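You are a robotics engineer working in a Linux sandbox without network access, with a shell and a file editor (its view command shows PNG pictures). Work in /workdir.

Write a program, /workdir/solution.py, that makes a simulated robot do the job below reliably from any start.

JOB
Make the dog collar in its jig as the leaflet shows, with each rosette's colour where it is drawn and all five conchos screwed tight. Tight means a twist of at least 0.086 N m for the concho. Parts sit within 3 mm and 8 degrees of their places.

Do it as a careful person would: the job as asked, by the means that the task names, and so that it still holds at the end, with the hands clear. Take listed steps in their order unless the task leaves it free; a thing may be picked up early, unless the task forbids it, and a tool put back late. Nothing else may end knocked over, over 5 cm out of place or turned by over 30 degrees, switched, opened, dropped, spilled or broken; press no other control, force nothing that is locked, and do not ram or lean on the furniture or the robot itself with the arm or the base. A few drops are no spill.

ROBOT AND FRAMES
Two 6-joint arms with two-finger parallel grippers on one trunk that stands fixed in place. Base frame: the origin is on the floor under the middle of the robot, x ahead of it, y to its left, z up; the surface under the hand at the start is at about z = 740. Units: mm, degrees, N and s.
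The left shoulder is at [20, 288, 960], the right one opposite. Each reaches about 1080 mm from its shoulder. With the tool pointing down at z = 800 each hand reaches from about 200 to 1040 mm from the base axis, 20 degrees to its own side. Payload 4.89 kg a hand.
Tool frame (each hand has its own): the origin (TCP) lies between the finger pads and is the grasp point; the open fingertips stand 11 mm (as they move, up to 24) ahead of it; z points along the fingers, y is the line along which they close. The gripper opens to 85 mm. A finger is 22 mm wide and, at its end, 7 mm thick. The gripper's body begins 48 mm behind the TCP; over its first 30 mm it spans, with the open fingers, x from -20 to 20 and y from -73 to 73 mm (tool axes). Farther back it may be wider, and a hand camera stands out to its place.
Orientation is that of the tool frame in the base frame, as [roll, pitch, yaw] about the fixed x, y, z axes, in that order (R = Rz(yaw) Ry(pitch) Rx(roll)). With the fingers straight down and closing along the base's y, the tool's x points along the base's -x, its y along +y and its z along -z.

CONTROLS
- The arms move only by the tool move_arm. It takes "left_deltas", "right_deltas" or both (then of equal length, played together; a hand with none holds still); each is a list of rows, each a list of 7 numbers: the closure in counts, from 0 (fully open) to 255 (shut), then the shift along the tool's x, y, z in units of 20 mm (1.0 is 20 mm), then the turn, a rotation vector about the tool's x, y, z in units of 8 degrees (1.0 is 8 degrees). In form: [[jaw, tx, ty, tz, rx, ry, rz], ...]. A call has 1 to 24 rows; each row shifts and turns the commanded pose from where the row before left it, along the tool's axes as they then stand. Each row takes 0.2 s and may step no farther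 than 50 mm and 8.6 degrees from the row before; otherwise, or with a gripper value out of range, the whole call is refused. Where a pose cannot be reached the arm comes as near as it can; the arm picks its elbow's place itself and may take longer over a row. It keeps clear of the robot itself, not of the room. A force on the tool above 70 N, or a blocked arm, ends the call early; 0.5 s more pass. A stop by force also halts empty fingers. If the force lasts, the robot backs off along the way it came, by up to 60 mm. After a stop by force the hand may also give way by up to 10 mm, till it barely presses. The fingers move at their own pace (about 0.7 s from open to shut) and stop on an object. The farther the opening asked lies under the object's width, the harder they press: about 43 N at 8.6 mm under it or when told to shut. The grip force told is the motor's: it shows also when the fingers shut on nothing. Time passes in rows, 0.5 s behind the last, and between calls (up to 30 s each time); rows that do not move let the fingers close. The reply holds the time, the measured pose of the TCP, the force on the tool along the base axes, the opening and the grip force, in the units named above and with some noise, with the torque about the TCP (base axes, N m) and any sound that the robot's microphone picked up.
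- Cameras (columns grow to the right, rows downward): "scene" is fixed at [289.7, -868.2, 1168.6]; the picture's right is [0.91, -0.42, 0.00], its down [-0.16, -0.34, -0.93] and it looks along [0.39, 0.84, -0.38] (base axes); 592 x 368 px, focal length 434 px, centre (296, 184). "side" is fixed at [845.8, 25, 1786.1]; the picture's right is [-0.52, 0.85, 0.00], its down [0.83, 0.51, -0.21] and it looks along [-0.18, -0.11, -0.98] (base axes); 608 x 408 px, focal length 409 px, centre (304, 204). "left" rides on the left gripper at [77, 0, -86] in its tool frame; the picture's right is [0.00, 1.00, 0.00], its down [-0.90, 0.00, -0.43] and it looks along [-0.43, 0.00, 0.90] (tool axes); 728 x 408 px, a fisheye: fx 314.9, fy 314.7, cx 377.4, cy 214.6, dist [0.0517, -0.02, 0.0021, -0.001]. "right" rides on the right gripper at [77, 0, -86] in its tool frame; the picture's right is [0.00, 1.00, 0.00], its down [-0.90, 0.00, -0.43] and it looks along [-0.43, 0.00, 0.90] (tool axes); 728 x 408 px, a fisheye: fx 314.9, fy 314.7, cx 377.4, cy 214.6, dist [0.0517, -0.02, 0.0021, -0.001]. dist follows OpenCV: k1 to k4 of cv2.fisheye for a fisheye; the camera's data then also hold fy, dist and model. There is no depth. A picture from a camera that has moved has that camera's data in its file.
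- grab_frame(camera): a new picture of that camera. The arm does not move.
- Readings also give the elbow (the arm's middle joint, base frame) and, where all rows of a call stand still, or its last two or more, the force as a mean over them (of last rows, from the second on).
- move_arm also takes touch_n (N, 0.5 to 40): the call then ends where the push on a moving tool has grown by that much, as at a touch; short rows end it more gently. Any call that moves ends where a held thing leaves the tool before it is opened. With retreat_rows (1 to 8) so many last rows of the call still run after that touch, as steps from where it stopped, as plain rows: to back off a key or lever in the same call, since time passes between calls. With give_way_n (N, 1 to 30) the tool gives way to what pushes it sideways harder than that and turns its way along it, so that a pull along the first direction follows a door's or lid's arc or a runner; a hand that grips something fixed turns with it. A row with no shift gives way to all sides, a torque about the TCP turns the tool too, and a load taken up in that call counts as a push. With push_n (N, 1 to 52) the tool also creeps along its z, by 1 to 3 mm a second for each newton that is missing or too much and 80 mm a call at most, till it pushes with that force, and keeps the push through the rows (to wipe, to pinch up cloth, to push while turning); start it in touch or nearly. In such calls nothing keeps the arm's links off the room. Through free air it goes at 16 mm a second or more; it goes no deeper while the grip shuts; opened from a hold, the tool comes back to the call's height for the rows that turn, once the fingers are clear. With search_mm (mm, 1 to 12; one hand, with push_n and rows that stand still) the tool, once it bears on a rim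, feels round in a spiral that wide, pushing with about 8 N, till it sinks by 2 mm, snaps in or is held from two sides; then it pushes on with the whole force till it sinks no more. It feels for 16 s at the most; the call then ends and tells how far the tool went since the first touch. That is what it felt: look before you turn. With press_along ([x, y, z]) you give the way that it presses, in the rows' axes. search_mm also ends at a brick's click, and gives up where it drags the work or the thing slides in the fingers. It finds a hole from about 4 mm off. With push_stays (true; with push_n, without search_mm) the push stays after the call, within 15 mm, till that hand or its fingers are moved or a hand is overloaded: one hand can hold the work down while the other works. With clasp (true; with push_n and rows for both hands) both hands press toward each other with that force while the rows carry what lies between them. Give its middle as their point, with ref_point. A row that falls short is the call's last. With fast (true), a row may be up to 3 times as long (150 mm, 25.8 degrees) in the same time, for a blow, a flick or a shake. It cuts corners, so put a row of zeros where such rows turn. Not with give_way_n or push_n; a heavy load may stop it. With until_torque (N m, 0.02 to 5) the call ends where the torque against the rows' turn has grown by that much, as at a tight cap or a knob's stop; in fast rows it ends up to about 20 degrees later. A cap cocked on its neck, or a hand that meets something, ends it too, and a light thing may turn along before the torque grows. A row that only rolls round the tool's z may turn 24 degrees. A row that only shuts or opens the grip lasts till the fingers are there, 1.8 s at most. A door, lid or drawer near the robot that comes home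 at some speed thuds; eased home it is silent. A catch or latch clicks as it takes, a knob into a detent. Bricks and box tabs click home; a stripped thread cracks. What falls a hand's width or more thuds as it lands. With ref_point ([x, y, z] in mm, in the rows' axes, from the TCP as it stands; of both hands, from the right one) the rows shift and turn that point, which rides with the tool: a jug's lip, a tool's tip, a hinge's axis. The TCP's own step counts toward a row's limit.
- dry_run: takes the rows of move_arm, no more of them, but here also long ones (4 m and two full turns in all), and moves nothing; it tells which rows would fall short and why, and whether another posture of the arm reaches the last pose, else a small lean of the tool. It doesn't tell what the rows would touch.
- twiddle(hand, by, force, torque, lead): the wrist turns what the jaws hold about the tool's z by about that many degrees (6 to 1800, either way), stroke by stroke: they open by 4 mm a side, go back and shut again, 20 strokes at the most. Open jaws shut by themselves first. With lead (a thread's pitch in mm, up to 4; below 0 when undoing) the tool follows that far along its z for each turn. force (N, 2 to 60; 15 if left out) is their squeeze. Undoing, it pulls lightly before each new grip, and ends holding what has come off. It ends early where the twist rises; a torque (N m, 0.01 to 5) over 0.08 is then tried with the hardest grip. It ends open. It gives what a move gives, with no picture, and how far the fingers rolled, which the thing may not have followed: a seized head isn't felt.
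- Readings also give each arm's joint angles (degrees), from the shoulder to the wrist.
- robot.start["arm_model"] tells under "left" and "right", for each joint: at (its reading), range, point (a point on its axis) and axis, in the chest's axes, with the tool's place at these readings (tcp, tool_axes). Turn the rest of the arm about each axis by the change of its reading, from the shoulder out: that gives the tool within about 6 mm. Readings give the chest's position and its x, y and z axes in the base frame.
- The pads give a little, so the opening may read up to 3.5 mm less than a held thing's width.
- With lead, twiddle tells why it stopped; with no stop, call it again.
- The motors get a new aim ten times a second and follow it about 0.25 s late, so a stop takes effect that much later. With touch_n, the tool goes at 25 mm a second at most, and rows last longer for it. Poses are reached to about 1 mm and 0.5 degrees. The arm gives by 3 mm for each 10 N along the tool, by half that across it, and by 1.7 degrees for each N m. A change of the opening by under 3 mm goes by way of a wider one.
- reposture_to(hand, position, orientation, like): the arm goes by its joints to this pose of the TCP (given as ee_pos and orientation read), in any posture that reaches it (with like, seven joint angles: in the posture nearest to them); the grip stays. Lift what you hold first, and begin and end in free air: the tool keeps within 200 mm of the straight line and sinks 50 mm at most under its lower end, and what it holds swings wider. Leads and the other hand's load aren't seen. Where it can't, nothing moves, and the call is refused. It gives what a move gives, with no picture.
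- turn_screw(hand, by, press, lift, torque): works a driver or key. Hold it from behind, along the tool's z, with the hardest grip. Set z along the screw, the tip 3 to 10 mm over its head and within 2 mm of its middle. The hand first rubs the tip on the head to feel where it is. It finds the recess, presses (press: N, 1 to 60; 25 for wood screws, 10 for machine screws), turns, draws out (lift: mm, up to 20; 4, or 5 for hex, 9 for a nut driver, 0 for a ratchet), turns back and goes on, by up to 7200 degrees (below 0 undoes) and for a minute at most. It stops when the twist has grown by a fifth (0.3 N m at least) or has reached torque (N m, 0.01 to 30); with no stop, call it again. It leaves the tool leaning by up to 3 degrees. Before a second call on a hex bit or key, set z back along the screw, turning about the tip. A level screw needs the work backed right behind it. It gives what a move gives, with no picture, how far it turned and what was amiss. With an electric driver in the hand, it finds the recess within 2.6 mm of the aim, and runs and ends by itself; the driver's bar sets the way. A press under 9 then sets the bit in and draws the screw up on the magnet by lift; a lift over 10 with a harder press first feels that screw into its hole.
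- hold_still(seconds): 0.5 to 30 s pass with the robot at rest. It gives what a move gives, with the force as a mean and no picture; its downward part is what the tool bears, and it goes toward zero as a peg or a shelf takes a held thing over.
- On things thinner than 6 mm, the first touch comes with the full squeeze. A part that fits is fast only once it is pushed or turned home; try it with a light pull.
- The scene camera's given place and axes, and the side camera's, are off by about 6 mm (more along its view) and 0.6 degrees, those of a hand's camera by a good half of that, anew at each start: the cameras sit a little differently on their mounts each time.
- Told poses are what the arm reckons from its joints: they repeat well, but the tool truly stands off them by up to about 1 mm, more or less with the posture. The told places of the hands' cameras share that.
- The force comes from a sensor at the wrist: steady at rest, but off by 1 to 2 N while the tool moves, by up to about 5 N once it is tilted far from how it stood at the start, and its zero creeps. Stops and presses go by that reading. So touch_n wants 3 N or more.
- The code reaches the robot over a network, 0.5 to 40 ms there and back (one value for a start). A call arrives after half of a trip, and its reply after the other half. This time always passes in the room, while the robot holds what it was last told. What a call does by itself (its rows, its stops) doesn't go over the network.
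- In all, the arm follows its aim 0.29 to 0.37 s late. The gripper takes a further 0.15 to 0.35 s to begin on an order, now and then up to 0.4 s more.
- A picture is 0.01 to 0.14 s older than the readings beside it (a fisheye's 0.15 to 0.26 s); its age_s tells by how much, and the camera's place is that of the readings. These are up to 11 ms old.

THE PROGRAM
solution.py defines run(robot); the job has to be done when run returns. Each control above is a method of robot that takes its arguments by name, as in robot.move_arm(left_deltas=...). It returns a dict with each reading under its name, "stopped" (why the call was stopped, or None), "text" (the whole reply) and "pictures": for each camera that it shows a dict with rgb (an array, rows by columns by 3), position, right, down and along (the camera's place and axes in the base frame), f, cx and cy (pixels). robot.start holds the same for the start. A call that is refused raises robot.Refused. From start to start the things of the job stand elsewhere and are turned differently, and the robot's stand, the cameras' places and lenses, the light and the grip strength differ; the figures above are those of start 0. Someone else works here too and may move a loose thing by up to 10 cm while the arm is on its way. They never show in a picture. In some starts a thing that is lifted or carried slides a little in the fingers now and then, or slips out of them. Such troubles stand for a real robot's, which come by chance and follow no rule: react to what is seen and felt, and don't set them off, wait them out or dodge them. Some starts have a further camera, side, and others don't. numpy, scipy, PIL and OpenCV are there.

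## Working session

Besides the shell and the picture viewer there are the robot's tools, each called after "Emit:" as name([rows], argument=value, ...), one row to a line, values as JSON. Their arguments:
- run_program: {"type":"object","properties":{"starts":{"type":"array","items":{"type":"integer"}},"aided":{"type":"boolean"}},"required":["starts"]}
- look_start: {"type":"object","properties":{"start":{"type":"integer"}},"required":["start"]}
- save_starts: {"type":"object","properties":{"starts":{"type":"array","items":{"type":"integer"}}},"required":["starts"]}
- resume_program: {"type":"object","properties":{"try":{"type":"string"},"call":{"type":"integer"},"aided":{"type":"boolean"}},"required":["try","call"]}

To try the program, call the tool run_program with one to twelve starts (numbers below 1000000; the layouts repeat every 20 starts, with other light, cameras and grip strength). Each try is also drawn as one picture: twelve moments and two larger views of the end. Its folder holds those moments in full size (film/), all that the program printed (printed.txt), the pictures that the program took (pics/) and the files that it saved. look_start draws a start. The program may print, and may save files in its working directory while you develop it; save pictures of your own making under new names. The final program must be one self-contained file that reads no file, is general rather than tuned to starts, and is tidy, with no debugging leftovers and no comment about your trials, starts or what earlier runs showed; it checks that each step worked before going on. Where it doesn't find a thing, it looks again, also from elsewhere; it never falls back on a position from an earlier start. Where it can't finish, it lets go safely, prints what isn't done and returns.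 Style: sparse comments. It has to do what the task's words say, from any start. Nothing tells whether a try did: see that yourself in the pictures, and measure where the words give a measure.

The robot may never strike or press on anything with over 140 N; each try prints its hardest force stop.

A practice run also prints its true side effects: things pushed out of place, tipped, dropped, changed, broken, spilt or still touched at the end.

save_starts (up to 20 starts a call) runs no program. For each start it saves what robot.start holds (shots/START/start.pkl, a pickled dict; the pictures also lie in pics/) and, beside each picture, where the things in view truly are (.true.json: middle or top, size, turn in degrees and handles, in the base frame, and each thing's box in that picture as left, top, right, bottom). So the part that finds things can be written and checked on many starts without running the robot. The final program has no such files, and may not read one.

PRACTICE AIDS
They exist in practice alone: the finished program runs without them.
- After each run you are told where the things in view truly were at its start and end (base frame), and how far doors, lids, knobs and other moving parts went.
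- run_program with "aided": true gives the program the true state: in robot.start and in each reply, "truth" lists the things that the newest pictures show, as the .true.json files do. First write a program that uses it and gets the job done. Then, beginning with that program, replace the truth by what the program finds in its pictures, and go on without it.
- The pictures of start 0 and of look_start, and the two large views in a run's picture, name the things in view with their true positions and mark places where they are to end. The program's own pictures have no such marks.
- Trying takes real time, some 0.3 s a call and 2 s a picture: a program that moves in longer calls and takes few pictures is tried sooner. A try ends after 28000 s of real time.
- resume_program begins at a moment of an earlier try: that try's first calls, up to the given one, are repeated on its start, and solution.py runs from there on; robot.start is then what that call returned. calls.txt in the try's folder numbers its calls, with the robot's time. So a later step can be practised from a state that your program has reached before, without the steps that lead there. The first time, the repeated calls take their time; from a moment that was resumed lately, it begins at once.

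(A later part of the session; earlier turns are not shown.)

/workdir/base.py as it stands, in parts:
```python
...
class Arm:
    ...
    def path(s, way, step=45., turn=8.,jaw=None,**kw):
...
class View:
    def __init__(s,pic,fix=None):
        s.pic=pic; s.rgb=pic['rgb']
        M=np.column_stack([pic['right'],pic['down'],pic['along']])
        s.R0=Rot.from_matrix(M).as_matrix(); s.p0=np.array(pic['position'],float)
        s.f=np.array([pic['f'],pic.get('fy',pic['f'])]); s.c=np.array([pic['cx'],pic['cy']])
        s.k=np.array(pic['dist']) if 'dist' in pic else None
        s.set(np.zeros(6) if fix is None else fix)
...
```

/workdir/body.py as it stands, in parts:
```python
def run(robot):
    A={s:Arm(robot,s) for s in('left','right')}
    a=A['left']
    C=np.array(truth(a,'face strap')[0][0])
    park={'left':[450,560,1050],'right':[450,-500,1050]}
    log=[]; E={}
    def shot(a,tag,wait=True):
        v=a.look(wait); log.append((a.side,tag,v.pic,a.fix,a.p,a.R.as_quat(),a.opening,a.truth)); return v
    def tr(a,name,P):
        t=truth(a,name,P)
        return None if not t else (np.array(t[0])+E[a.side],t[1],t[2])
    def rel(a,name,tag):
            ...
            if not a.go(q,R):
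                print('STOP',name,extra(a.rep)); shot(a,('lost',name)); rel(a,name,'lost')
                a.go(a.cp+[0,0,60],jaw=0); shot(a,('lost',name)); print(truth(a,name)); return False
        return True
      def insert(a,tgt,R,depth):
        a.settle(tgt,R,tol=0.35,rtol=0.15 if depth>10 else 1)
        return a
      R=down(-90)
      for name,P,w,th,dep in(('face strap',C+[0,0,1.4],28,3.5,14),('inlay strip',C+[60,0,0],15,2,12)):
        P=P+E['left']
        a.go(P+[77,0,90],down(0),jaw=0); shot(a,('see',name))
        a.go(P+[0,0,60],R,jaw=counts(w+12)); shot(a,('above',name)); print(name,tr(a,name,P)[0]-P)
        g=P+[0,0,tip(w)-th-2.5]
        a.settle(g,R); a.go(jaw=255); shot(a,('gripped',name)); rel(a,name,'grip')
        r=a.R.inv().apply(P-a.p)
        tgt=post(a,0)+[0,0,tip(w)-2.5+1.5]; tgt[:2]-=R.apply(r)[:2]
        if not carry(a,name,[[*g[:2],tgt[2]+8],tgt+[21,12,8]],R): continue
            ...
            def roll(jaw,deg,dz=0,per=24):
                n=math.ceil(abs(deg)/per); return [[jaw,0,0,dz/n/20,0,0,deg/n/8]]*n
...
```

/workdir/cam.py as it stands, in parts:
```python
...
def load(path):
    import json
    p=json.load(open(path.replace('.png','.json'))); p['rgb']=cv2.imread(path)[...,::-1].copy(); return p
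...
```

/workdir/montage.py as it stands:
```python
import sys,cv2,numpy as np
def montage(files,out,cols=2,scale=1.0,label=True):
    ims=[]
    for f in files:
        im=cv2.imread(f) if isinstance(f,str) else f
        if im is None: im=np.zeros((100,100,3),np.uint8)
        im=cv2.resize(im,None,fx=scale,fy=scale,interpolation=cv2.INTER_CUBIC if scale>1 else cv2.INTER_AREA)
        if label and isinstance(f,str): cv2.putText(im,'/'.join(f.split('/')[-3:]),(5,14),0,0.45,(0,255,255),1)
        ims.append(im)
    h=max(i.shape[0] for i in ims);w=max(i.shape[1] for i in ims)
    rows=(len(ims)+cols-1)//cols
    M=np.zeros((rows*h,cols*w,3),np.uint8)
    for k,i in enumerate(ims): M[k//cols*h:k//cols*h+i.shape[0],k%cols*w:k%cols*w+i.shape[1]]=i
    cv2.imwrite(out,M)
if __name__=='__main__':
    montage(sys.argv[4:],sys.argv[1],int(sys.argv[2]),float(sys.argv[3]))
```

View /workdir/v/a.png

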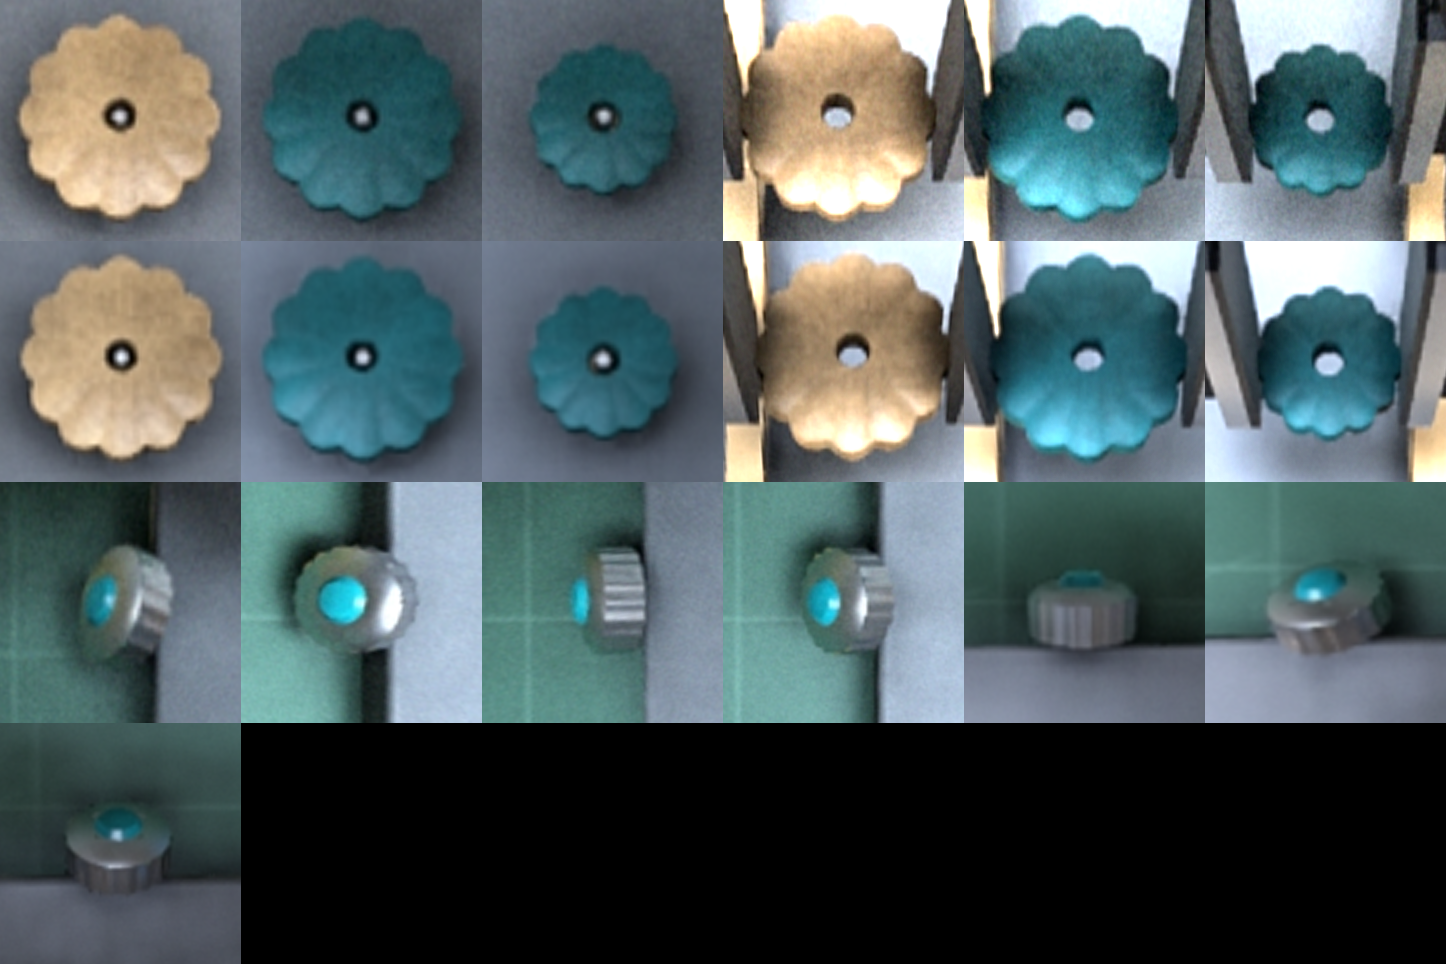

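View /workdir/v/b.png

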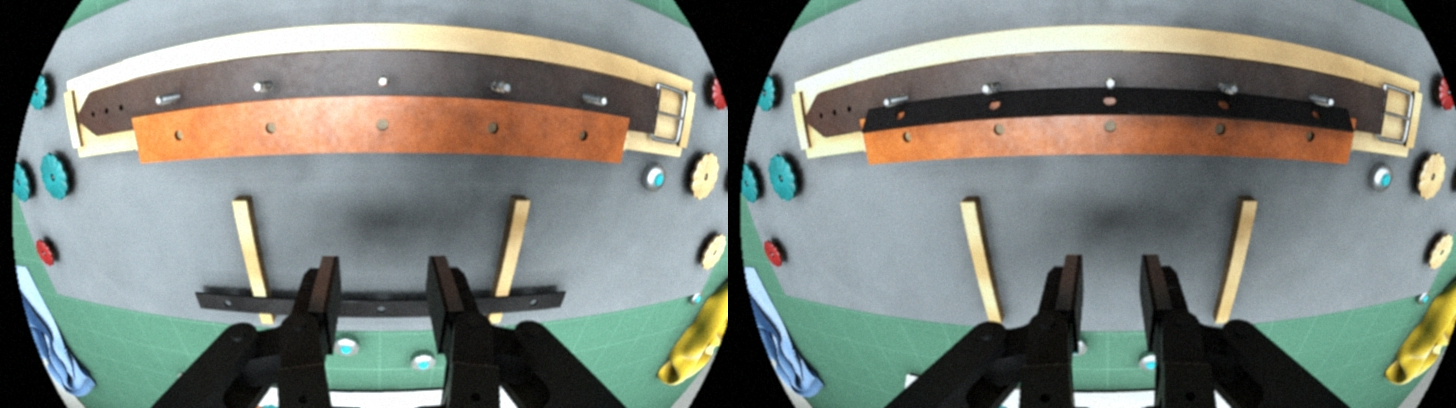

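```bash
mkdir -p /workdir/src && cd /workdir/src && cat > p1.py <<'E'
"""Assemble the concho dog collar in its jig, with the two hand cameras and touch.

Places are in mm in the bench frame, which each arm measures for itself: the origin is on
the board under the middle post, x points away from the robot, y runs along the posts.
"""
import math
from collections import namedtuple

import cv2
import numpy as np
from scipy.optimize import least_squares
from scipy.spatial.transform import Rotation as Rot

UP = np.array([0.0, 0.0, 1.0])
TABLE = 740.0
CAMERA_ARM = 77.0

# The board, the jig and the parts.
BOARD_X, BOARD_Y, MAT_Z = (-70.0, 180.0), 370.0, -12.0
JIG_X, JIG_Y, JIG_Z = 28.0, 215.0, 16.0
POSTS, POST_TOP = (-112.0, -56.0, 0.0, 56.0, 112.0), 33.2
REST_Z, HOLE_Z = 10.0, 12.7
STONE_Z, RIM_Z, THREAD_Z = 8.6, 3.0, 30.4
HUES = {"cream": -56, "teal": 181, "red": -4, "orange": -40, "green": 207}

Part = namedtuple("Part", "name width thick seat length", defaults=[None])
FACE = Part("face strap", 28.0, 3.5, 15.8, 290.0)
INLAY = Part("inlay strip", 15.0, 2.0, 19.3, 276.0)
LARGE = Part("large rosette", 40.0, 3.5, 21.3)
SMALL = Part("small rosette", 30.0, 3.0, 24.8)
CONCHO = Part("concho", 22.0, 9.5, 27.8)

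# The leaflet's colours, post by post.
PATTERN = {LARGE: ("cream", "teal", "cream", "teal", "cream"),
           SMALL: ("teal", "red", "red", "red", "teal")}

Spot = namedtuple("Spot", "at width contrast slim lie")
Pose = namedtuple("Pose", "at turn")


class Trouble(Exception):
    """A step did not work out."""


def about(axis, degrees):
    return Rot.from_euler(axis, degrees, degrees=True)


def down(yaw=0.0, lean=0.0):
    """Fingers down. At yaw 0 the camera is on the robot's side; a positive lean lowers it."""
    return about("z", yaw) * about("y", 180.0 - lean)


def heading(turn):
    x, y, _ = turn.apply([0, 1, 0])
    return math.degrees(math.atan2(-x, y))


def tilt(turn):
    return math.degrees(math.acos(np.clip(turn.apply(UP)[2], -1, 1)))


def wrap(angle, period):
    return (angle + period / 2) % period - period / 2


def apart(a, b):
    return math.hypot(a[0] - b[0], a[1] - b[1])


def raised(point, z):
    return np.array([point[0], point[1], z], float)


def fingertip(opening):
    """How far the fingertips stand ahead of the TCP."""
    return 24.0 + 57.15 * (math.sqrt(1 - (opening / 114.3 - 0.1028) ** 2) - 0.9947)


def on_board(points, margin=0.0):
    x, y = points[..., 0], points[..., 1]
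    return (x > BOARD_X[0] - margin) & (x < BOARD_X[1] + margin) & (abs(y) < BOARD_Y + margin)


def on_jig(points, margin=0.0):
    return (abs(points[..., 0]) < JIG_X + margin) & (abs(points[..., 1]) < JIG_Y + margin)


def ground(point):
    return JIG_Z if on_jig(point) else 0.0 if on_board(point) else MAT_Z


def span(half, step):
    return np.arange(-round(half / step), round(half / step) + 1) * step


def circle(count):
    angles = np.arange(count) * 2 * np.pi / count
    return np.column_stack([np.cos(angles), np.sin(angles), np.zeros(count)])


# ---------------------------------------------------------------- pictures

class Patch:
    """What a view shows at a grid of points: log lightness and, as a complex number, colour."""

    def __init__(self, view, points):
        self.points = points
        u, v = np.moveaxis(view.pixels(points).astype(np.float32), -1, 0)
        rgb = cv2.remap(view.rgb, u, v, cv2.INTER_CUBIC).clip(0, 255)
        logs = np.log(rgb + 10)
        self.light = logs.mean(-1)
        self.chroma = logs[..., 0] - logs[..., 1] + 1j * (logs[..., 2] - logs[..., 1]) - view.grey
        self.seen = (cv2.remap(view.lit, u, v, cv2.INTER_NEAREST) > 0) & ~view.hidden(points)

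    def tint(self, colour):
        turned = self.chroma * np.exp(-1j * math.radians(HUES[colour]))
        return (turned.real - 2 * abs(turned.imag)).clip(0).astype(np.float32)

    def paint(self, colour):
        """Tint on a linear scale, where blur does not shift an edge."""
        return self.tint(colour) * np.exp(self.light)

    def blackness(self):
        return (-self.light - abs(self.chroma)).astype(np.float32)


class View:
    """A fisheye picture together with the pose of the hand that took it."""

    def __init__(self, picture, arm):
        self.rgb = cv2.GaussianBlur(picture["rgb"].astype(np.float32), (0, 0), 0.6)
        lit = (cv2.blur(self.rgb.max(-1), (5, 5)) > 9).astype(np.uint8)
        self.lit = cv2.erode(lit, np.ones((9, 9), np.uint8), borderValue=0)
        self.focal = np.array([picture["f"], picture["fy"]])
        self.middle = np.array([picture["cx"], picture["cy"]])
        self.dist = [*picture["dist"][::-1], 1.0]
        axes = Rot.from_matrix(np.column_stack([picture[k] for k in ("right", "down", "along")]))
        self.told = arm.on_bench(np.array(picture["position"]) + arm.camera_shift, axes)
        self.tool, self.opening = arm.pose, arm.opening
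        self.mount(arm.camera_error)
        self.grey = 0
        board = self.plan([np.mean(BOARD_X), 0, 0], (120, 360), 6)
        bare = board.seen & ~on_jig(board.points, 15) & (abs(board.chroma) < 0.3)
        if bare.sum() > 50:
            self.grey = complex(np.median(board.chroma.real[bare]), np.median(board.chroma.imag[bare]))

    def mount(self, error):
        self.eye = self.told.at + self.told.turn.apply(error[:3])
        self.axes = (self.told.turn * Rot.from_rotvec(error[3:], degrees=True)).as_matrix()

    def pixels(self, points):
        local = (points - self.eye) @ self.axes
        radial = np.hypot(local[..., 0], local[..., 1]) + 1e-9
        angle = np.arctan2(radial, local[..., 2]).clip(0, 1.7)
        scale = angle * np.polyval(self.dist, angle ** 2) / radial
        return local[..., :2] * scale[..., None] * self.focal + self.middle

    def hidden(self, points):
        """Whether the gripper stands between the camera and the points."""
        axes = self.tool.turn.as_matrix()
        eye = (self.eye - self.tool.at) @ axes
        rays = (points - self.eye) @ axes
        hidden = np.zeros(points.shape[:-1], bool)
        for face in (12.0, -12.0):
            share = (face - eye[0]) / np.minimum(rays[..., 0], -1e-6)
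            y, z = abs(eye[1] + share * rays[..., 1]), eye[2] + share * rays[..., 2]
            beside = y - self.opening / 2
            finger = (beside > -0.5) & (z < fingertip(self.opening) + 3) & ((beside < 22) | (z < -15))
            hidden |= (share < 1) & (finger | (z < -45))
        return hidden

    def plan(self, centre, half, step, turn=None):
        """A rectified patch round a point; rows run along x, columns along y."""
        half_x, half_y = np.broadcast_to(half, 2)
        ex, ey, _ = np.eye(3) if turn is None else turn.as_matrix().T
        return Patch(self, centre + span(half_x, step)[:, None, None] * ex
                     + span(half_y, step)[:, None] * ey)

    def onto(self, points, centre, normal=UP):
        """Slide points along their lines of sight onto a plane."""
        rays = points - self.eye
        return self.eye + rays * (((centre - self.eye) @ normal) / (rays @ normal))[..., None]


def ring_mean(image, step, inner, outer, sector=None):
    x, y = np.meshgrid(span(outer, step), span(outer, step))
    kernel = (np.hypot(x, y) >= inner) & (np.hypot(x, y) <= outer)
    if sector is not None:
        kernel &= abs(wrap(np.degrees(np.arctan2(y, x)) - sector, 360)) <= 22.5
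    kernel = kernel.astype(np.float32) / kernel.sum()
    return cv2.filter2D(image.astype(np.float32), -1, kernel, borderType=cv2.BORDER_REPLICATE)


def peak(patch, score, allowed=True):
    index = np.unravel_index(np.where(allowed, score, -np.inf).argmax(), score.shape)
    return patch.points[index], float(score[index])


def peaks(patch, score, least, gap):
    found = []
    score = np.where(patch.seen, score, -np.inf)
    while score.max() > least:
        found.append(peak(patch, score))
        score[np.linalg.norm(patch.points - found[-1][0], axis=-1) < gap] = -np.inf
    return found


def find_spot(view, guess, radius, feature, search, turn=None):
    """The round patch of a feature near a guess, with its size and shape, or None."""
    step = radius / 12
    patch = view.plan(guess, search + 2 * radius, step, turn)
    image = feature(patch)
    score = ring_mean(image, step, 0, 0.8 * radius) - ring_mean(image, step, 1.3 * radius, 1.9 * radius)
    at, _ = peak(patch, score, np.linalg.norm(patch.points - guess, axis=-1) <= search)
    for _ in range(3):
        patch = view.plan(at, 2 * radius, step, turn)
        image = feature(patch)
        reach = np.linalg.norm(patch.points - at, axis=-1) / radius
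        inside, outside = np.median(image[reach < 0.4]), np.median(image[abs(reach - 1.6) < 0.3])
        if inside <= outside or patch.seen[reach < 1].mean() < 0.9:
            return None
        share = (image - outside) / (inside - outside)
        weight = (3 * share - 1).clip(0, 1) * (reach < 1.5)
        at = np.average(patch.points, axis=(0, 1), weights=weight[..., None] * np.ones(3))
    if (share[abs(reach - 1.7) < 0.2] > 0.6).mean() > 0.15:
        return None
    spread, axes = np.linalg.eigh(np.cov(patch.points.reshape(-1, 3).T, aweights=weight.ravel()))
    return Spot(at, 2 * step * math.sqrt(weight.sum() / np.pi), float(inside - outside),
                math.sqrt(spread[1] / spread[2]), math.degrees(math.atan2(-axes[0, 2], axes[1, 2])))


def crossing(views, points):
    """The point nearest to the lines of sight through the points."""
    rays = [(p - v.eye) / np.linalg.norm(p - v.eye) for v, p in zip(views, points)]
    across = [np.eye(3) - np.outer(ray, ray) for ray in rays]
    return np.linalg.solve(sum(across), sum(m @ v.eye for m, v in zip(across, views)))


def steepest(profiles, places):
    """Where each profile falls fastest, and how fast."""
    slopes = -np.gradient(cv2.GaussianBlur(profiles.astype(np.float32), (9, 1), 1.5), axis=1)
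    best = slopes.argmax(1)
    return places[best], slopes[np.arange(len(best)), best]


# ---------------------------------------------------------------- strips and posts

def leather(part):
    return Patch.blackness if part is not FACE else lambda patch: patch.tint("orange")


def find_bar(view, centre, half, feature, width, length, least):
    """The best straight bar of a feature in a level square, or None."""
    step, best = 2.0, (least, None)
    patch = view.plan(centre, half + length / 2, step)
    image, seen = feature(patch), patch.seen.astype(np.float32)
    middle = (len(image) - 1) / 2
    side, piece = round((width / 2 + 5) / step), round(length / 6 / step)
    for yaw in range(-90, 90, 2):
        warp = cv2.getRotationMatrix2D((middle, middle), -yaw, 1)
        turned, clear = (cv2.warpAffine(a, warp, image.shape) for a in (image, seen))
        core = cv2.blur(turned, (piece, round(0.6 * width / step)))
        flank = cv2.blur(turned, (piece, 2))
        edge = core - np.maximum(np.roll(flank, side, 0), np.roll(flank, -side, 0))
        edge[cv2.blur(clear, (piece, 2 * side)) < 0.9] = 0
        pieces = np.sort([np.roll(edge, round(k * piece), 1) for k in np.arange(-2.5, 3)], axis=0)
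        score = (pieces[1] + pieces.clip(None, 3 * least).mean(0)) / 2
        row, column = np.unravel_index(score.argmax(), score.shape)
        if score[row, column] > best[0]:
            turn = about("z", yaw)
            at = centre + turn.apply([(row - middle) * step, (column - middle) * step, 0])
            best = (score[row, column], Pose(at, turn))
    return best[1]


def fit_strip(view, part, pose):
    """Fit a strip's edges and ends; its apparent length gives its height. None if it is not there."""
    at, turn = pose
    feature = leather(part)
    for reach in (22.0, 5.0):
        patch = view.plan(at, (part.width / 2 + 6, part.length / 2 + reach), 0.25, turn)
        image = feature(patch)
        across, along = span(part.width / 2 + 6, 0.25), span(part.length / 2 + reach, 0.25)
        stations = np.linspace(-0.42, 0.42, 15) * part.length
        profiles = np.array([image[:, abs(along - s) < 5].mean(1) for s in stations])
        outer = across > part.width / 2 - 5
        plus, fall = steepest(profiles[:, outer], across[outer])
        minus, rise = steepest(profiles[:, ::-1][:, outer], across[outer])
        line = least_squares(lambda p: np.polyval(p, stations) - (plus - minus) / 2, [0, 0],
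                             loss="cauchy", f_scale=0.3)
        spine = image[abs(across) < 0.3 * part.width].mean(0)
        outer = along > part.length / 2 - reach
        ends, _ = steepest(np.array([spine[outer], spine[::-1][outer]]), along[outer])
        at = at + turn.apply([line.x[1], (ends[0] - ends[1]) / 2, 0])
        turn = turn * about("z", -math.degrees(line.x[0]))
        at = view.eye + (at - view.eye) * part.length / ends.sum()
    straight = (abs(line.fun) < 0.6) & (abs(plus + minus - part.width) < 2.5) & (np.minimum(fall, rise) > 0.004)
    return Pose(at, turn) if straight.mean() > 0.6 else None


def find_hole(view, part, guess, search, turn=None):
    """A hole in a strip. Those of the inlay are seen against the face strap."""
    feature = (lambda patch: -patch.paint("orange")) if part is FACE else lambda patch: patch.paint("orange")
    spot = find_spot(view, guess, 2.7, feature, search, turn)
    return spot.at if spot and 3.3 < spot.width < 7.5 and spot.contrast > 6 else None


def fit_held_strip(view, part, pose):
    """The pose of a strip in the hand, from the holes that the camera sees."""
    for search in (9.0, 3.0):
        holes = {y: find_hole(view, part, pose.at + pose.turn.apply([0, y, 0]), search, pose.turn)
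                 for y in POSTS}
        holes = {y: at for y, at in holes.items() if at is not None}
        if len(holes) < 2:
            return None
        seen, layout = np.array(list(holes.values())), np.outer(list(holes), [0, 1, 0])

        def moved(p):
            return Pose(pose.at + p[:3], pose.turn * about("zx", p[3:]))

        def misfit(p, stiffness):
            at, turn = moved(p)
            gaps = view.onto(seen, at, turn.apply(UP)) - at - turn.apply(layout)
            return np.r_[gaps.ravel(), stiffness * p[2], stiffness * p[4]]

        fit = least_squares(misfit, np.zeros(5), args=(1.0,))
        if abs(fit.fun[:-2]).max() > 0.5:
            fit = least_squares(misfit, fit.x, args=(0.02,))
        pose = moved(fit.x)
    return pose if abs(fit.fun[:-2]).max() < 1 else None


def post_score(patch, step):
    shine = np.exp(patch.light)
    return (ring_mean(shine, step, 0, 1.7) - ring_mean(shine, step, 2.3, 3.0)) / np.median(shine)


def find_post(view, guess, search=3.5):
    """The bright top of a post that is seen from above, or None."""
    patch = view.plan(guess, search + 3, 0.1)
    at, score = peak(patch, post_score(patch, 0.1), np.linalg.norm(patch.points - guess, axis=-1) <= search)
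    return at if score > 0.1 else None


def find_post_row(view, guess):
    """The middle of the five posts."""
    patch = view.plan(guess, (14, 180), 0.5)
    score = post_score(patch, 0.5).clip(None, 0.5)
    score = cv2.dilate(score, np.ones((5, 13), np.uint8)) + score
    comb = sum(np.roll(score, round(y / 0.5), 1) for y in POSTS)
    return peak(patch, comb, abs(patch.points[..., 1] - guess[1]) < 50)[0]


# ---------------------------------------------------------------- rosettes

def spot_rosettes(view, part, colour):
    patch = view.plan(raised(view.eye, REST_Z) + [60, 0, 0], (170, 240), 1.0)
    mask, radius = patch.tint(colour) > 0.15, part.width / 2
    score = ring_mean(mask, 1, 0.6 * radius, 0.85 * radius) - ring_mean(mask, 1, 1.15 * radius, 1.4 * radius)
    score = np.minimum(score, ring_mean(mask, 1, 0.3 * radius, 0.6 * radius))
    return [(at, score) for at, score in peaks(patch, score, 0.45, radius) if at[0] < BOARD_X[1] + 70]


def fit_rosette(views, part, colour, pose, stiffness=0.0):
    """Fit a rosette's scalloped outline; the result has a petal on its x axis. None if it is not there."""
    spokes, radius = circle(96), 0.474 * part.width
    at, turn = pose
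    for reach in (7.0, 3.5, 2.5):
        radii, edges = radius + span(reach, 0.15), []
        for view in views:
            patch = Patch(view, at + turn.apply(spokes)[:, None] * radii[:, None])
            found, _ = steepest(patch.paint(colour), radii)
            beyond, tint = radii - found[:, None], patch.tint(colour)
            inner = (tint * (beyond < -0.5)).sum(1) / (beyond < -0.5).sum(1).clip(1)
            outer = (tint * (beyond > 0.5)).sum(1) / (beyond > 0.5).sum(1).clip(1)
            good = (inner > 0.12) & (outer < 0.6 * inner) & (patch.seen | (abs(beyond) > 1)).all(1)
            edges.append((at + turn.apply(spokes) * found[:, None])[good])
        if min(map(len, edges)) < 25:
            return None

        def moved(p):
            return Pose(pose.at + p[:3], pose.turn * about("xy", p[3:5]))

        def misfit(p):
            centre, axes = moved(p)
            gaps = [stiffness * p[2:3], (0.02 + stiffness / 3) * p[3:5]]
            for view, points in zip(views, edges):
                flat = axes.inv().apply(view.onto(points, centre, axes.apply(UP)) - centre)
                sight = axes.inv().apply(centre - view.eye)
                angle, reached = np.arctan2(flat[:, 1], flat[:, 0]), np.hypot(flat[:, 0], flat[:, 1])
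                wall = 0.2 * part.thick * abs(flat @ sight / reached / sight[2])
                gaps.append(reached - radius - wall - p[5] * np.cos(12 * angle) - p[6] * np.sin(12 * angle))
            return np.concatenate(gaps)

        fit = least_squares(misfit, np.zeros(7), loss="soft_l1", f_scale=0.3)
        at, turn = moved(fit.x)
    if (abs(fit.fun) < 0.8).mean() < 0.7 or math.hypot(*fit.x[5:]) < 0.008 * part.width:
        return None
    return Pose(at, turn * about("z", math.degrees(math.atan2(fit.x[6], fit.x[5])) / 12))


def rosette_on_post(view, part, colour, post):
    rings = circle(24)[:, None] * np.array([0.2, 0.28, 0.36])[:, None] * part.width
    patch = Patch(view, raised(post, part.seat + part.thick) + rings)
    if colour == "cream":
        return ((patch.tint(colour) > 0.05) | (patch.light > 5.4)).mean() > 0.85
    return (patch.tint(colour) > 0.12).mean() > 0.85


# ---------------------------------------------------------------- conchos

def find_stone(view, guess, search):
    spot = find_spot(view, guess, 4.3, lambda patch: patch.tint("teal"), search)
    return spot if spot and 3 < spot.width < 11.5 and spot.contrast > 0.1 else None


def rim_score(patch, step):
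    """How well a grey disc of a concho's size stands out at each point."""
    layers = (patch.light, 2 * patch.chroma.real, 2 * patch.chroma.imag)
    gradients = [np.gradient(cv2.GaussianBlur(a.astype(np.float32), (0, 0), 0.5 / step), step) for a in layers]
    sectors = []
    for sector in range(0, 360, 45):
        sin, cos = math.sin(math.radians(sector)), math.cos(math.radians(sector))
        edge = np.sqrt(sum((sin * rows + cos * columns) ** 2 for rows, columns in gradients))
        sectors.append(ring_mean(edge, step, 10.0, 11.5, sector) - ring_mean(edge, step, 14.0, 16.0, sector))
    colourful = ring_mean(abs(patch.chroma), step, 6, 9)
    return np.sort(sectors, axis=0)[1:5].mean(0) * ((0.2 - colourful) / 0.1).clip(0, 1)


def spot_conchos(view):
    """Likely conchos with a score each; those that show their stone score over 1."""
    patch = view.plan(raised(view.eye, 0) + [55, 0, 0], (135, 190), 0.75)
    teal = patch.tint("teal")
    stones = ring_mean(teal, 0.75, 0, 3) - 2 * ring_mean(teal, 0.75, 7, 11)
    found = [(at, 1 + score) for at, score in peaks(patch, stones, 0.08, 15)]
    found += [(at, score) for at, score in peaks(patch, rim_score(patch, 0.75), 0.015, 15)
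              if all(apart(at, stone) > 15 for stone, _ in found)]
    real = []
    for at, score in found:
        around = Patch(view, at + circle(32)[:, None] * np.array([16.0, 20.0, 24.0])[:, None])
        floor = (around.tint("green") > 0.1) | on_board(around.points, 8)
        if floor.mean() > 0.6 and around.seen.mean() > 0.7:
            real.append((view.onto(at, raised(at, ground(at) + STONE_Z)), score))
    return real


def find_rim(view, guess, search):
    patch = view.plan(guess, search + 16, 0.3)
    at, score = peak(patch, rim_score(patch, 0.3), np.linalg.norm(patch.points - guess, axis=-1) <= search)
    return at if score > 0.03 else None


def free_grips(view, at, floor, width, yaws, shifts):
    """The (yaw, shift along the tool's x) pairs, those with most room for the fingers first."""
    step, radius = 0.5, width / 2
    patch = view.plan(raised(at, floor + 6), radius + 28, step)
    outside = np.linalg.norm(patch.points - raised(at, floor + 6), axis=-1) > radius + 2
    coloured = (abs(patch.chroma) > 0.2) & (patch.tint("green") < 0.05)
    things = (coloured | (patch.light > np.median(patch.light) + 0.4)) & outside & patch.seen
    things = cv2.morphologyEx(things.astype(np.uint8), cv2.MORPH_OPEN, np.ones((5, 5), np.uint8)) > 0
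    things |= (on_board(patch.points) & (floor < -4)) | (on_jig(patch.points) & (floor < JIG_Z - 4))
    room = step * (cv2.distanceTransform((~things).astype(np.uint8), cv2.DIST_L2, 5).clip(0, 10)
                   - cv2.distanceTransform(things.astype(np.uint8), cv2.DIST_L2, 5).clip(0, 20))
    fingers = np.array([[x, sign * (radius + y), 0] for x in span(11, 2.75) for y in (1, 6, 11) for sign in (-1, 1)])

    def merit(grip):
        cells = down(grip[0]).apply(fingers + [grip[1], 0, 0]) / step + len(room) // 2
        cells = cells.round().astype(int)
        return room[cells[:, 0], cells[:, 1]].min() - 0.35 * abs(grip[1]) - abs(grip[0]) / 100

    return sorted(((yaw, shift) for yaw in yaws for shift in shifts), key=merit, reverse=True)
E
cd /workdir && cat > th.py <<'E'
import sys; sys.path.insert(0,'src')
import pickle,functools,numpy as np,cv2
from p1 import *
from montage import montage
np.set_printoptions(precision=2,suppress=True,linewidth=200)
S=(1,3,4,6,7,8,11,12,13,15,16,18); S10=(0,2,4,5,9,10,14,18)
@functools.lru_cache(1)
def L(s,run=12): return pickle.load(open(f'runs/{run:03d}_start{s}/log.pkl','rb'))
class FA:
    def on_bench(s,p,R): return Pose(p-s.o,R)
def views(s,pred,run=12):
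    C,K,log=L(s,run); out=[]
    for side in('left','right'):
        Hh=[e[2] for e in log if e[1]=='cal' and e[0]==side][0]
        es=[e for e in log if e[1]!='cal' and e[0]==side]
        ax=[np.column_stack([e[2][k] for k in('right','down','along')]) for e in es]
        b=np.mean([e[4]-e[2]['position']+Rot.from_quat(e[5]).apply([76.9,0,-85.4]) for e in es],0)*[1,1,0]
        a=FA(); a.o=Hh[2]+b+[-85,0,-12.7]; a.camera_shift=b
        for e in es:
            t=e[1] if isinstance(e[1],tuple) else (e[1],)
            if not (pred(t) if callable(pred) else t[0]==pred): continue
            a.pose=Pose(e[4]-a.o,Rot.from_quat(e[5])); a.opening=e[6]; a.camera_error=e[3]
            v=View(e[2],a); v.side=side; v.tag=t; v.b=b-a.o; o=C+[-85,0,-12]
            v.truth=[(x['name'],np.array(x['centre'])-o,x['yaw'],x['tilt']) for x in e[7]] if len(e)>7 else [('concho',np.array(k[0])-o,k[1],k[2]) for k in K]
            out.append(v)
    return out
def tr(v,name,near): return min([t for t in v.truth if t[0]==name],key=lambda t:np.linalg.norm(t[1]-near),default=None)
def M(ims,cols,scale=1,out='v/a.png'): montage([np.ascontiguousarray(i[...,::-1]).clip(0,255).astype(np.uint8) for i in ims],out,cols,scale)
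def pic(v,at,half,step,mark=(),gain=1):
    p=v.plan(at,half,step); uv=v.pixels(p.points).astype(np.float32); im=(cv2.remap(v.rgb,uv[...,0],uv[...,1],cv2.INTER_CUBIC)*gain).clip(0,255).astype(np.uint8)
    for q,r in mark:
        c=(v.onto(q,at)-p.points[0,0])/step; cv2.circle(im,(int(c[1]*16),int(c[0]*16)),int(r/step*16),(255,0,255),1,cv2.LINE_AA,4)
    return im
def stat(n,a):
    a=np.array(a,float); print(n,len(a),'mean',a.mean(0),'sd',a.std(0),'min',a.min(0),'max',a.max(0))
COL={'l':{2:'cream',0:'cream',-2:'cream',1:'teal',-1:'teal'},'s':{2:'teal',-2:'teal',0:'red',1:'red',-1:'red'}}
E
cat > t1.py <<'E'
from th import *
import time,collections
R=collections.defaultdict(list); ims=[]
for s in S:
  for v in views(s,lambda t:t[0] in('jig','see','side','placed')):
    t=v.tag
    if t[0]=='jig':
        r=find_post_row(v,np.array([5,-25,POST_TOP])); P=[find_post(v,r+[0,y,0]) for y in POSTS]
        R['row'].append(r); 
        if any(p is None for p in P): print(s,'post none',P); continue
        R['posts x'].append([p[0] for p in P]); R['posts y'].append([p[1]-y for p,y in zip(P,POSTS)])
    elif t[0] in('see','placed') and 'st' in t[1]:
        part=FACE if 'face' in t[1] else INLAY; c=np.array([85 if part is FACE else 145,0,REST_Z+part.thick/2]) if t[0]=='see' else np.array([0,0,part.seat+part.thick/2])
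        t0=time.time(); b=find_bar(v,c+[15,20,0],100,leather(part),part.width,part.length,0.06); dt=time.time()-t0
        f=b and fit_strip(v,part,b)
        if not f: print(s,t,'fail',b and b.at); continue
        if s==13 and t[0]=='placed': print(s,t,f.at); continue
        R[t].append([*(f.at-c),heading(f.turn),*(b.at-c)[:2],dt])
    elif t[0]=='side' and len(t)==3:
        g=np.array([0,56*t[2],POST_TOP]); p=find_post(v,g)
        pa=v.plan(g,6.5,.1); sc=post_score(pa,.1).max()
        if p is None: print(s,t,'no post',sc); continue
        R['post '+t[1]].append([*(p-g)[:2],sc]); ims.append((sc,pic(v,g,6,.12,[(p,2.4)])))
for k,a in R.items(): stat(k,a)
ims.sort(key=lambda x:x[0]); M([i for _,i in ims[:28]+ims[28::5]],14)
E
python3 t1.py
```

```text
1 ('see', 'inlay strip') fail [148.  -4.  11.]
3 ('see', 'inlay strip') fail [148.  -4.  11.]
4 ('see', 'face strap') fail [88.   24.   11.75]
4 ('placed', 'face strap') fail [ 3.   22.   17.55]
4 ('see', 'inlay strip') fail [150. -10.  11.]
6 ('see', 'inlay strip') fail [148. -18.  11.]
7 ('see', 'inlay strip') fail [148.  -8.  11.]
8 ('see', 'inlay strip') fail [149.55  83.43  11.  ]
11 ('see', 'inlay strip') fail [150.05 -35.69  11.  ]
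12 ('see', 'inlay strip') fail [148. -10.  11.]
13 ('placed', 'face strap') [21.2  -0.13 17.95]
13 ('see', 'inlay strip') fail [260. -56.  11.]
13 ('placed', 'inlay strip') fail [  9.  -30.   20.3]
15 ('see', 'inlay strip') fail [148.  -8.  11.]
16 ('see', 'inlay strip') fail [310.52  46.52  11.  ]
18 ('see', 'inlay strip') fail [150.12  73.69  11.  ]
row 24 mean [ 0.02  0.1  33.2 ] sd [0.27 0.32 0.  ] min [-0.5 -0.5 33.2] max [ 0.5  1.  33.2]
posts x 24 mean [0.25 0.25 0.37 0.24 0.04] sd [0.3  0.25 0.38 0.3  0.23] min [-0.4 -0.2 -0.1 -0.2 -0.4] max [0.8 0.8 1.9 0.9 0.4]
posts y 24 mean [ 1.22  0.54 -0.01 -0.58 -0.8 ] sd [0.37 0.24 0.3  0.59 0.38] min [ 0.6  0.  -0.7 -3.1 -1.8] max [ 2.   1.1  0.5 -0.1 -0.1]
('see', 'face strap') 11 mean [0.21 0.15 0.46 0.02 3.36 2.73 0.37] sd [0.17 0.33 0.31 0.1  0.77 8.75 0.03] min [-0.15 -0.25 -0.16 -0.12  3.   -8.    0.32] max [ 0.44  0.99  1.08  0.19  5.   20.    0.44]
('placed', 'face strap') 10 mean [-0.09 -7.26  1.9   0.06  1.66 -9.11  0.39] sd [ 0.35 14.33  0.53  0.12  1.74 13.7   0.04] min [ -0.82 -36.33   0.62  -0.1   -1.31 -28.6    0.33] max [ 0.42  0.96  2.59  0.36  3.   18.    0.46]
('placed', 'inlay strip') 11 mean [-0.12  0.42 -0.14 -0.01  0.82 -4.18  0.36] sd [0.68 0.56 0.24 0.13 1.99 7.93 0.04] min [ -1.09  -0.37  -0.54  -0.18  -1.   -18.     0.32] max [ 1.03  1.5   0.26  0.2   5.   10.    0.44]
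post large rosette 60 mean [0.11 0.14 0.82] sd [0.56 0.59 0.23] min [-1.1  -1.5   0.46] max [1.2  1.5  1.52]
post small rosette 60 mean [0.07 0.23 0.68] sd [0.4  0.81 0.28] min [-0.8  -2.4   0.19] max [0.9  1.6  1.47]
post concho 45 mean [-0.    0.27  0.99] sd [0.6  1.05 0.25] min [-1.4  -2.3   0.17] max [1.1  2.2  1.46]
```

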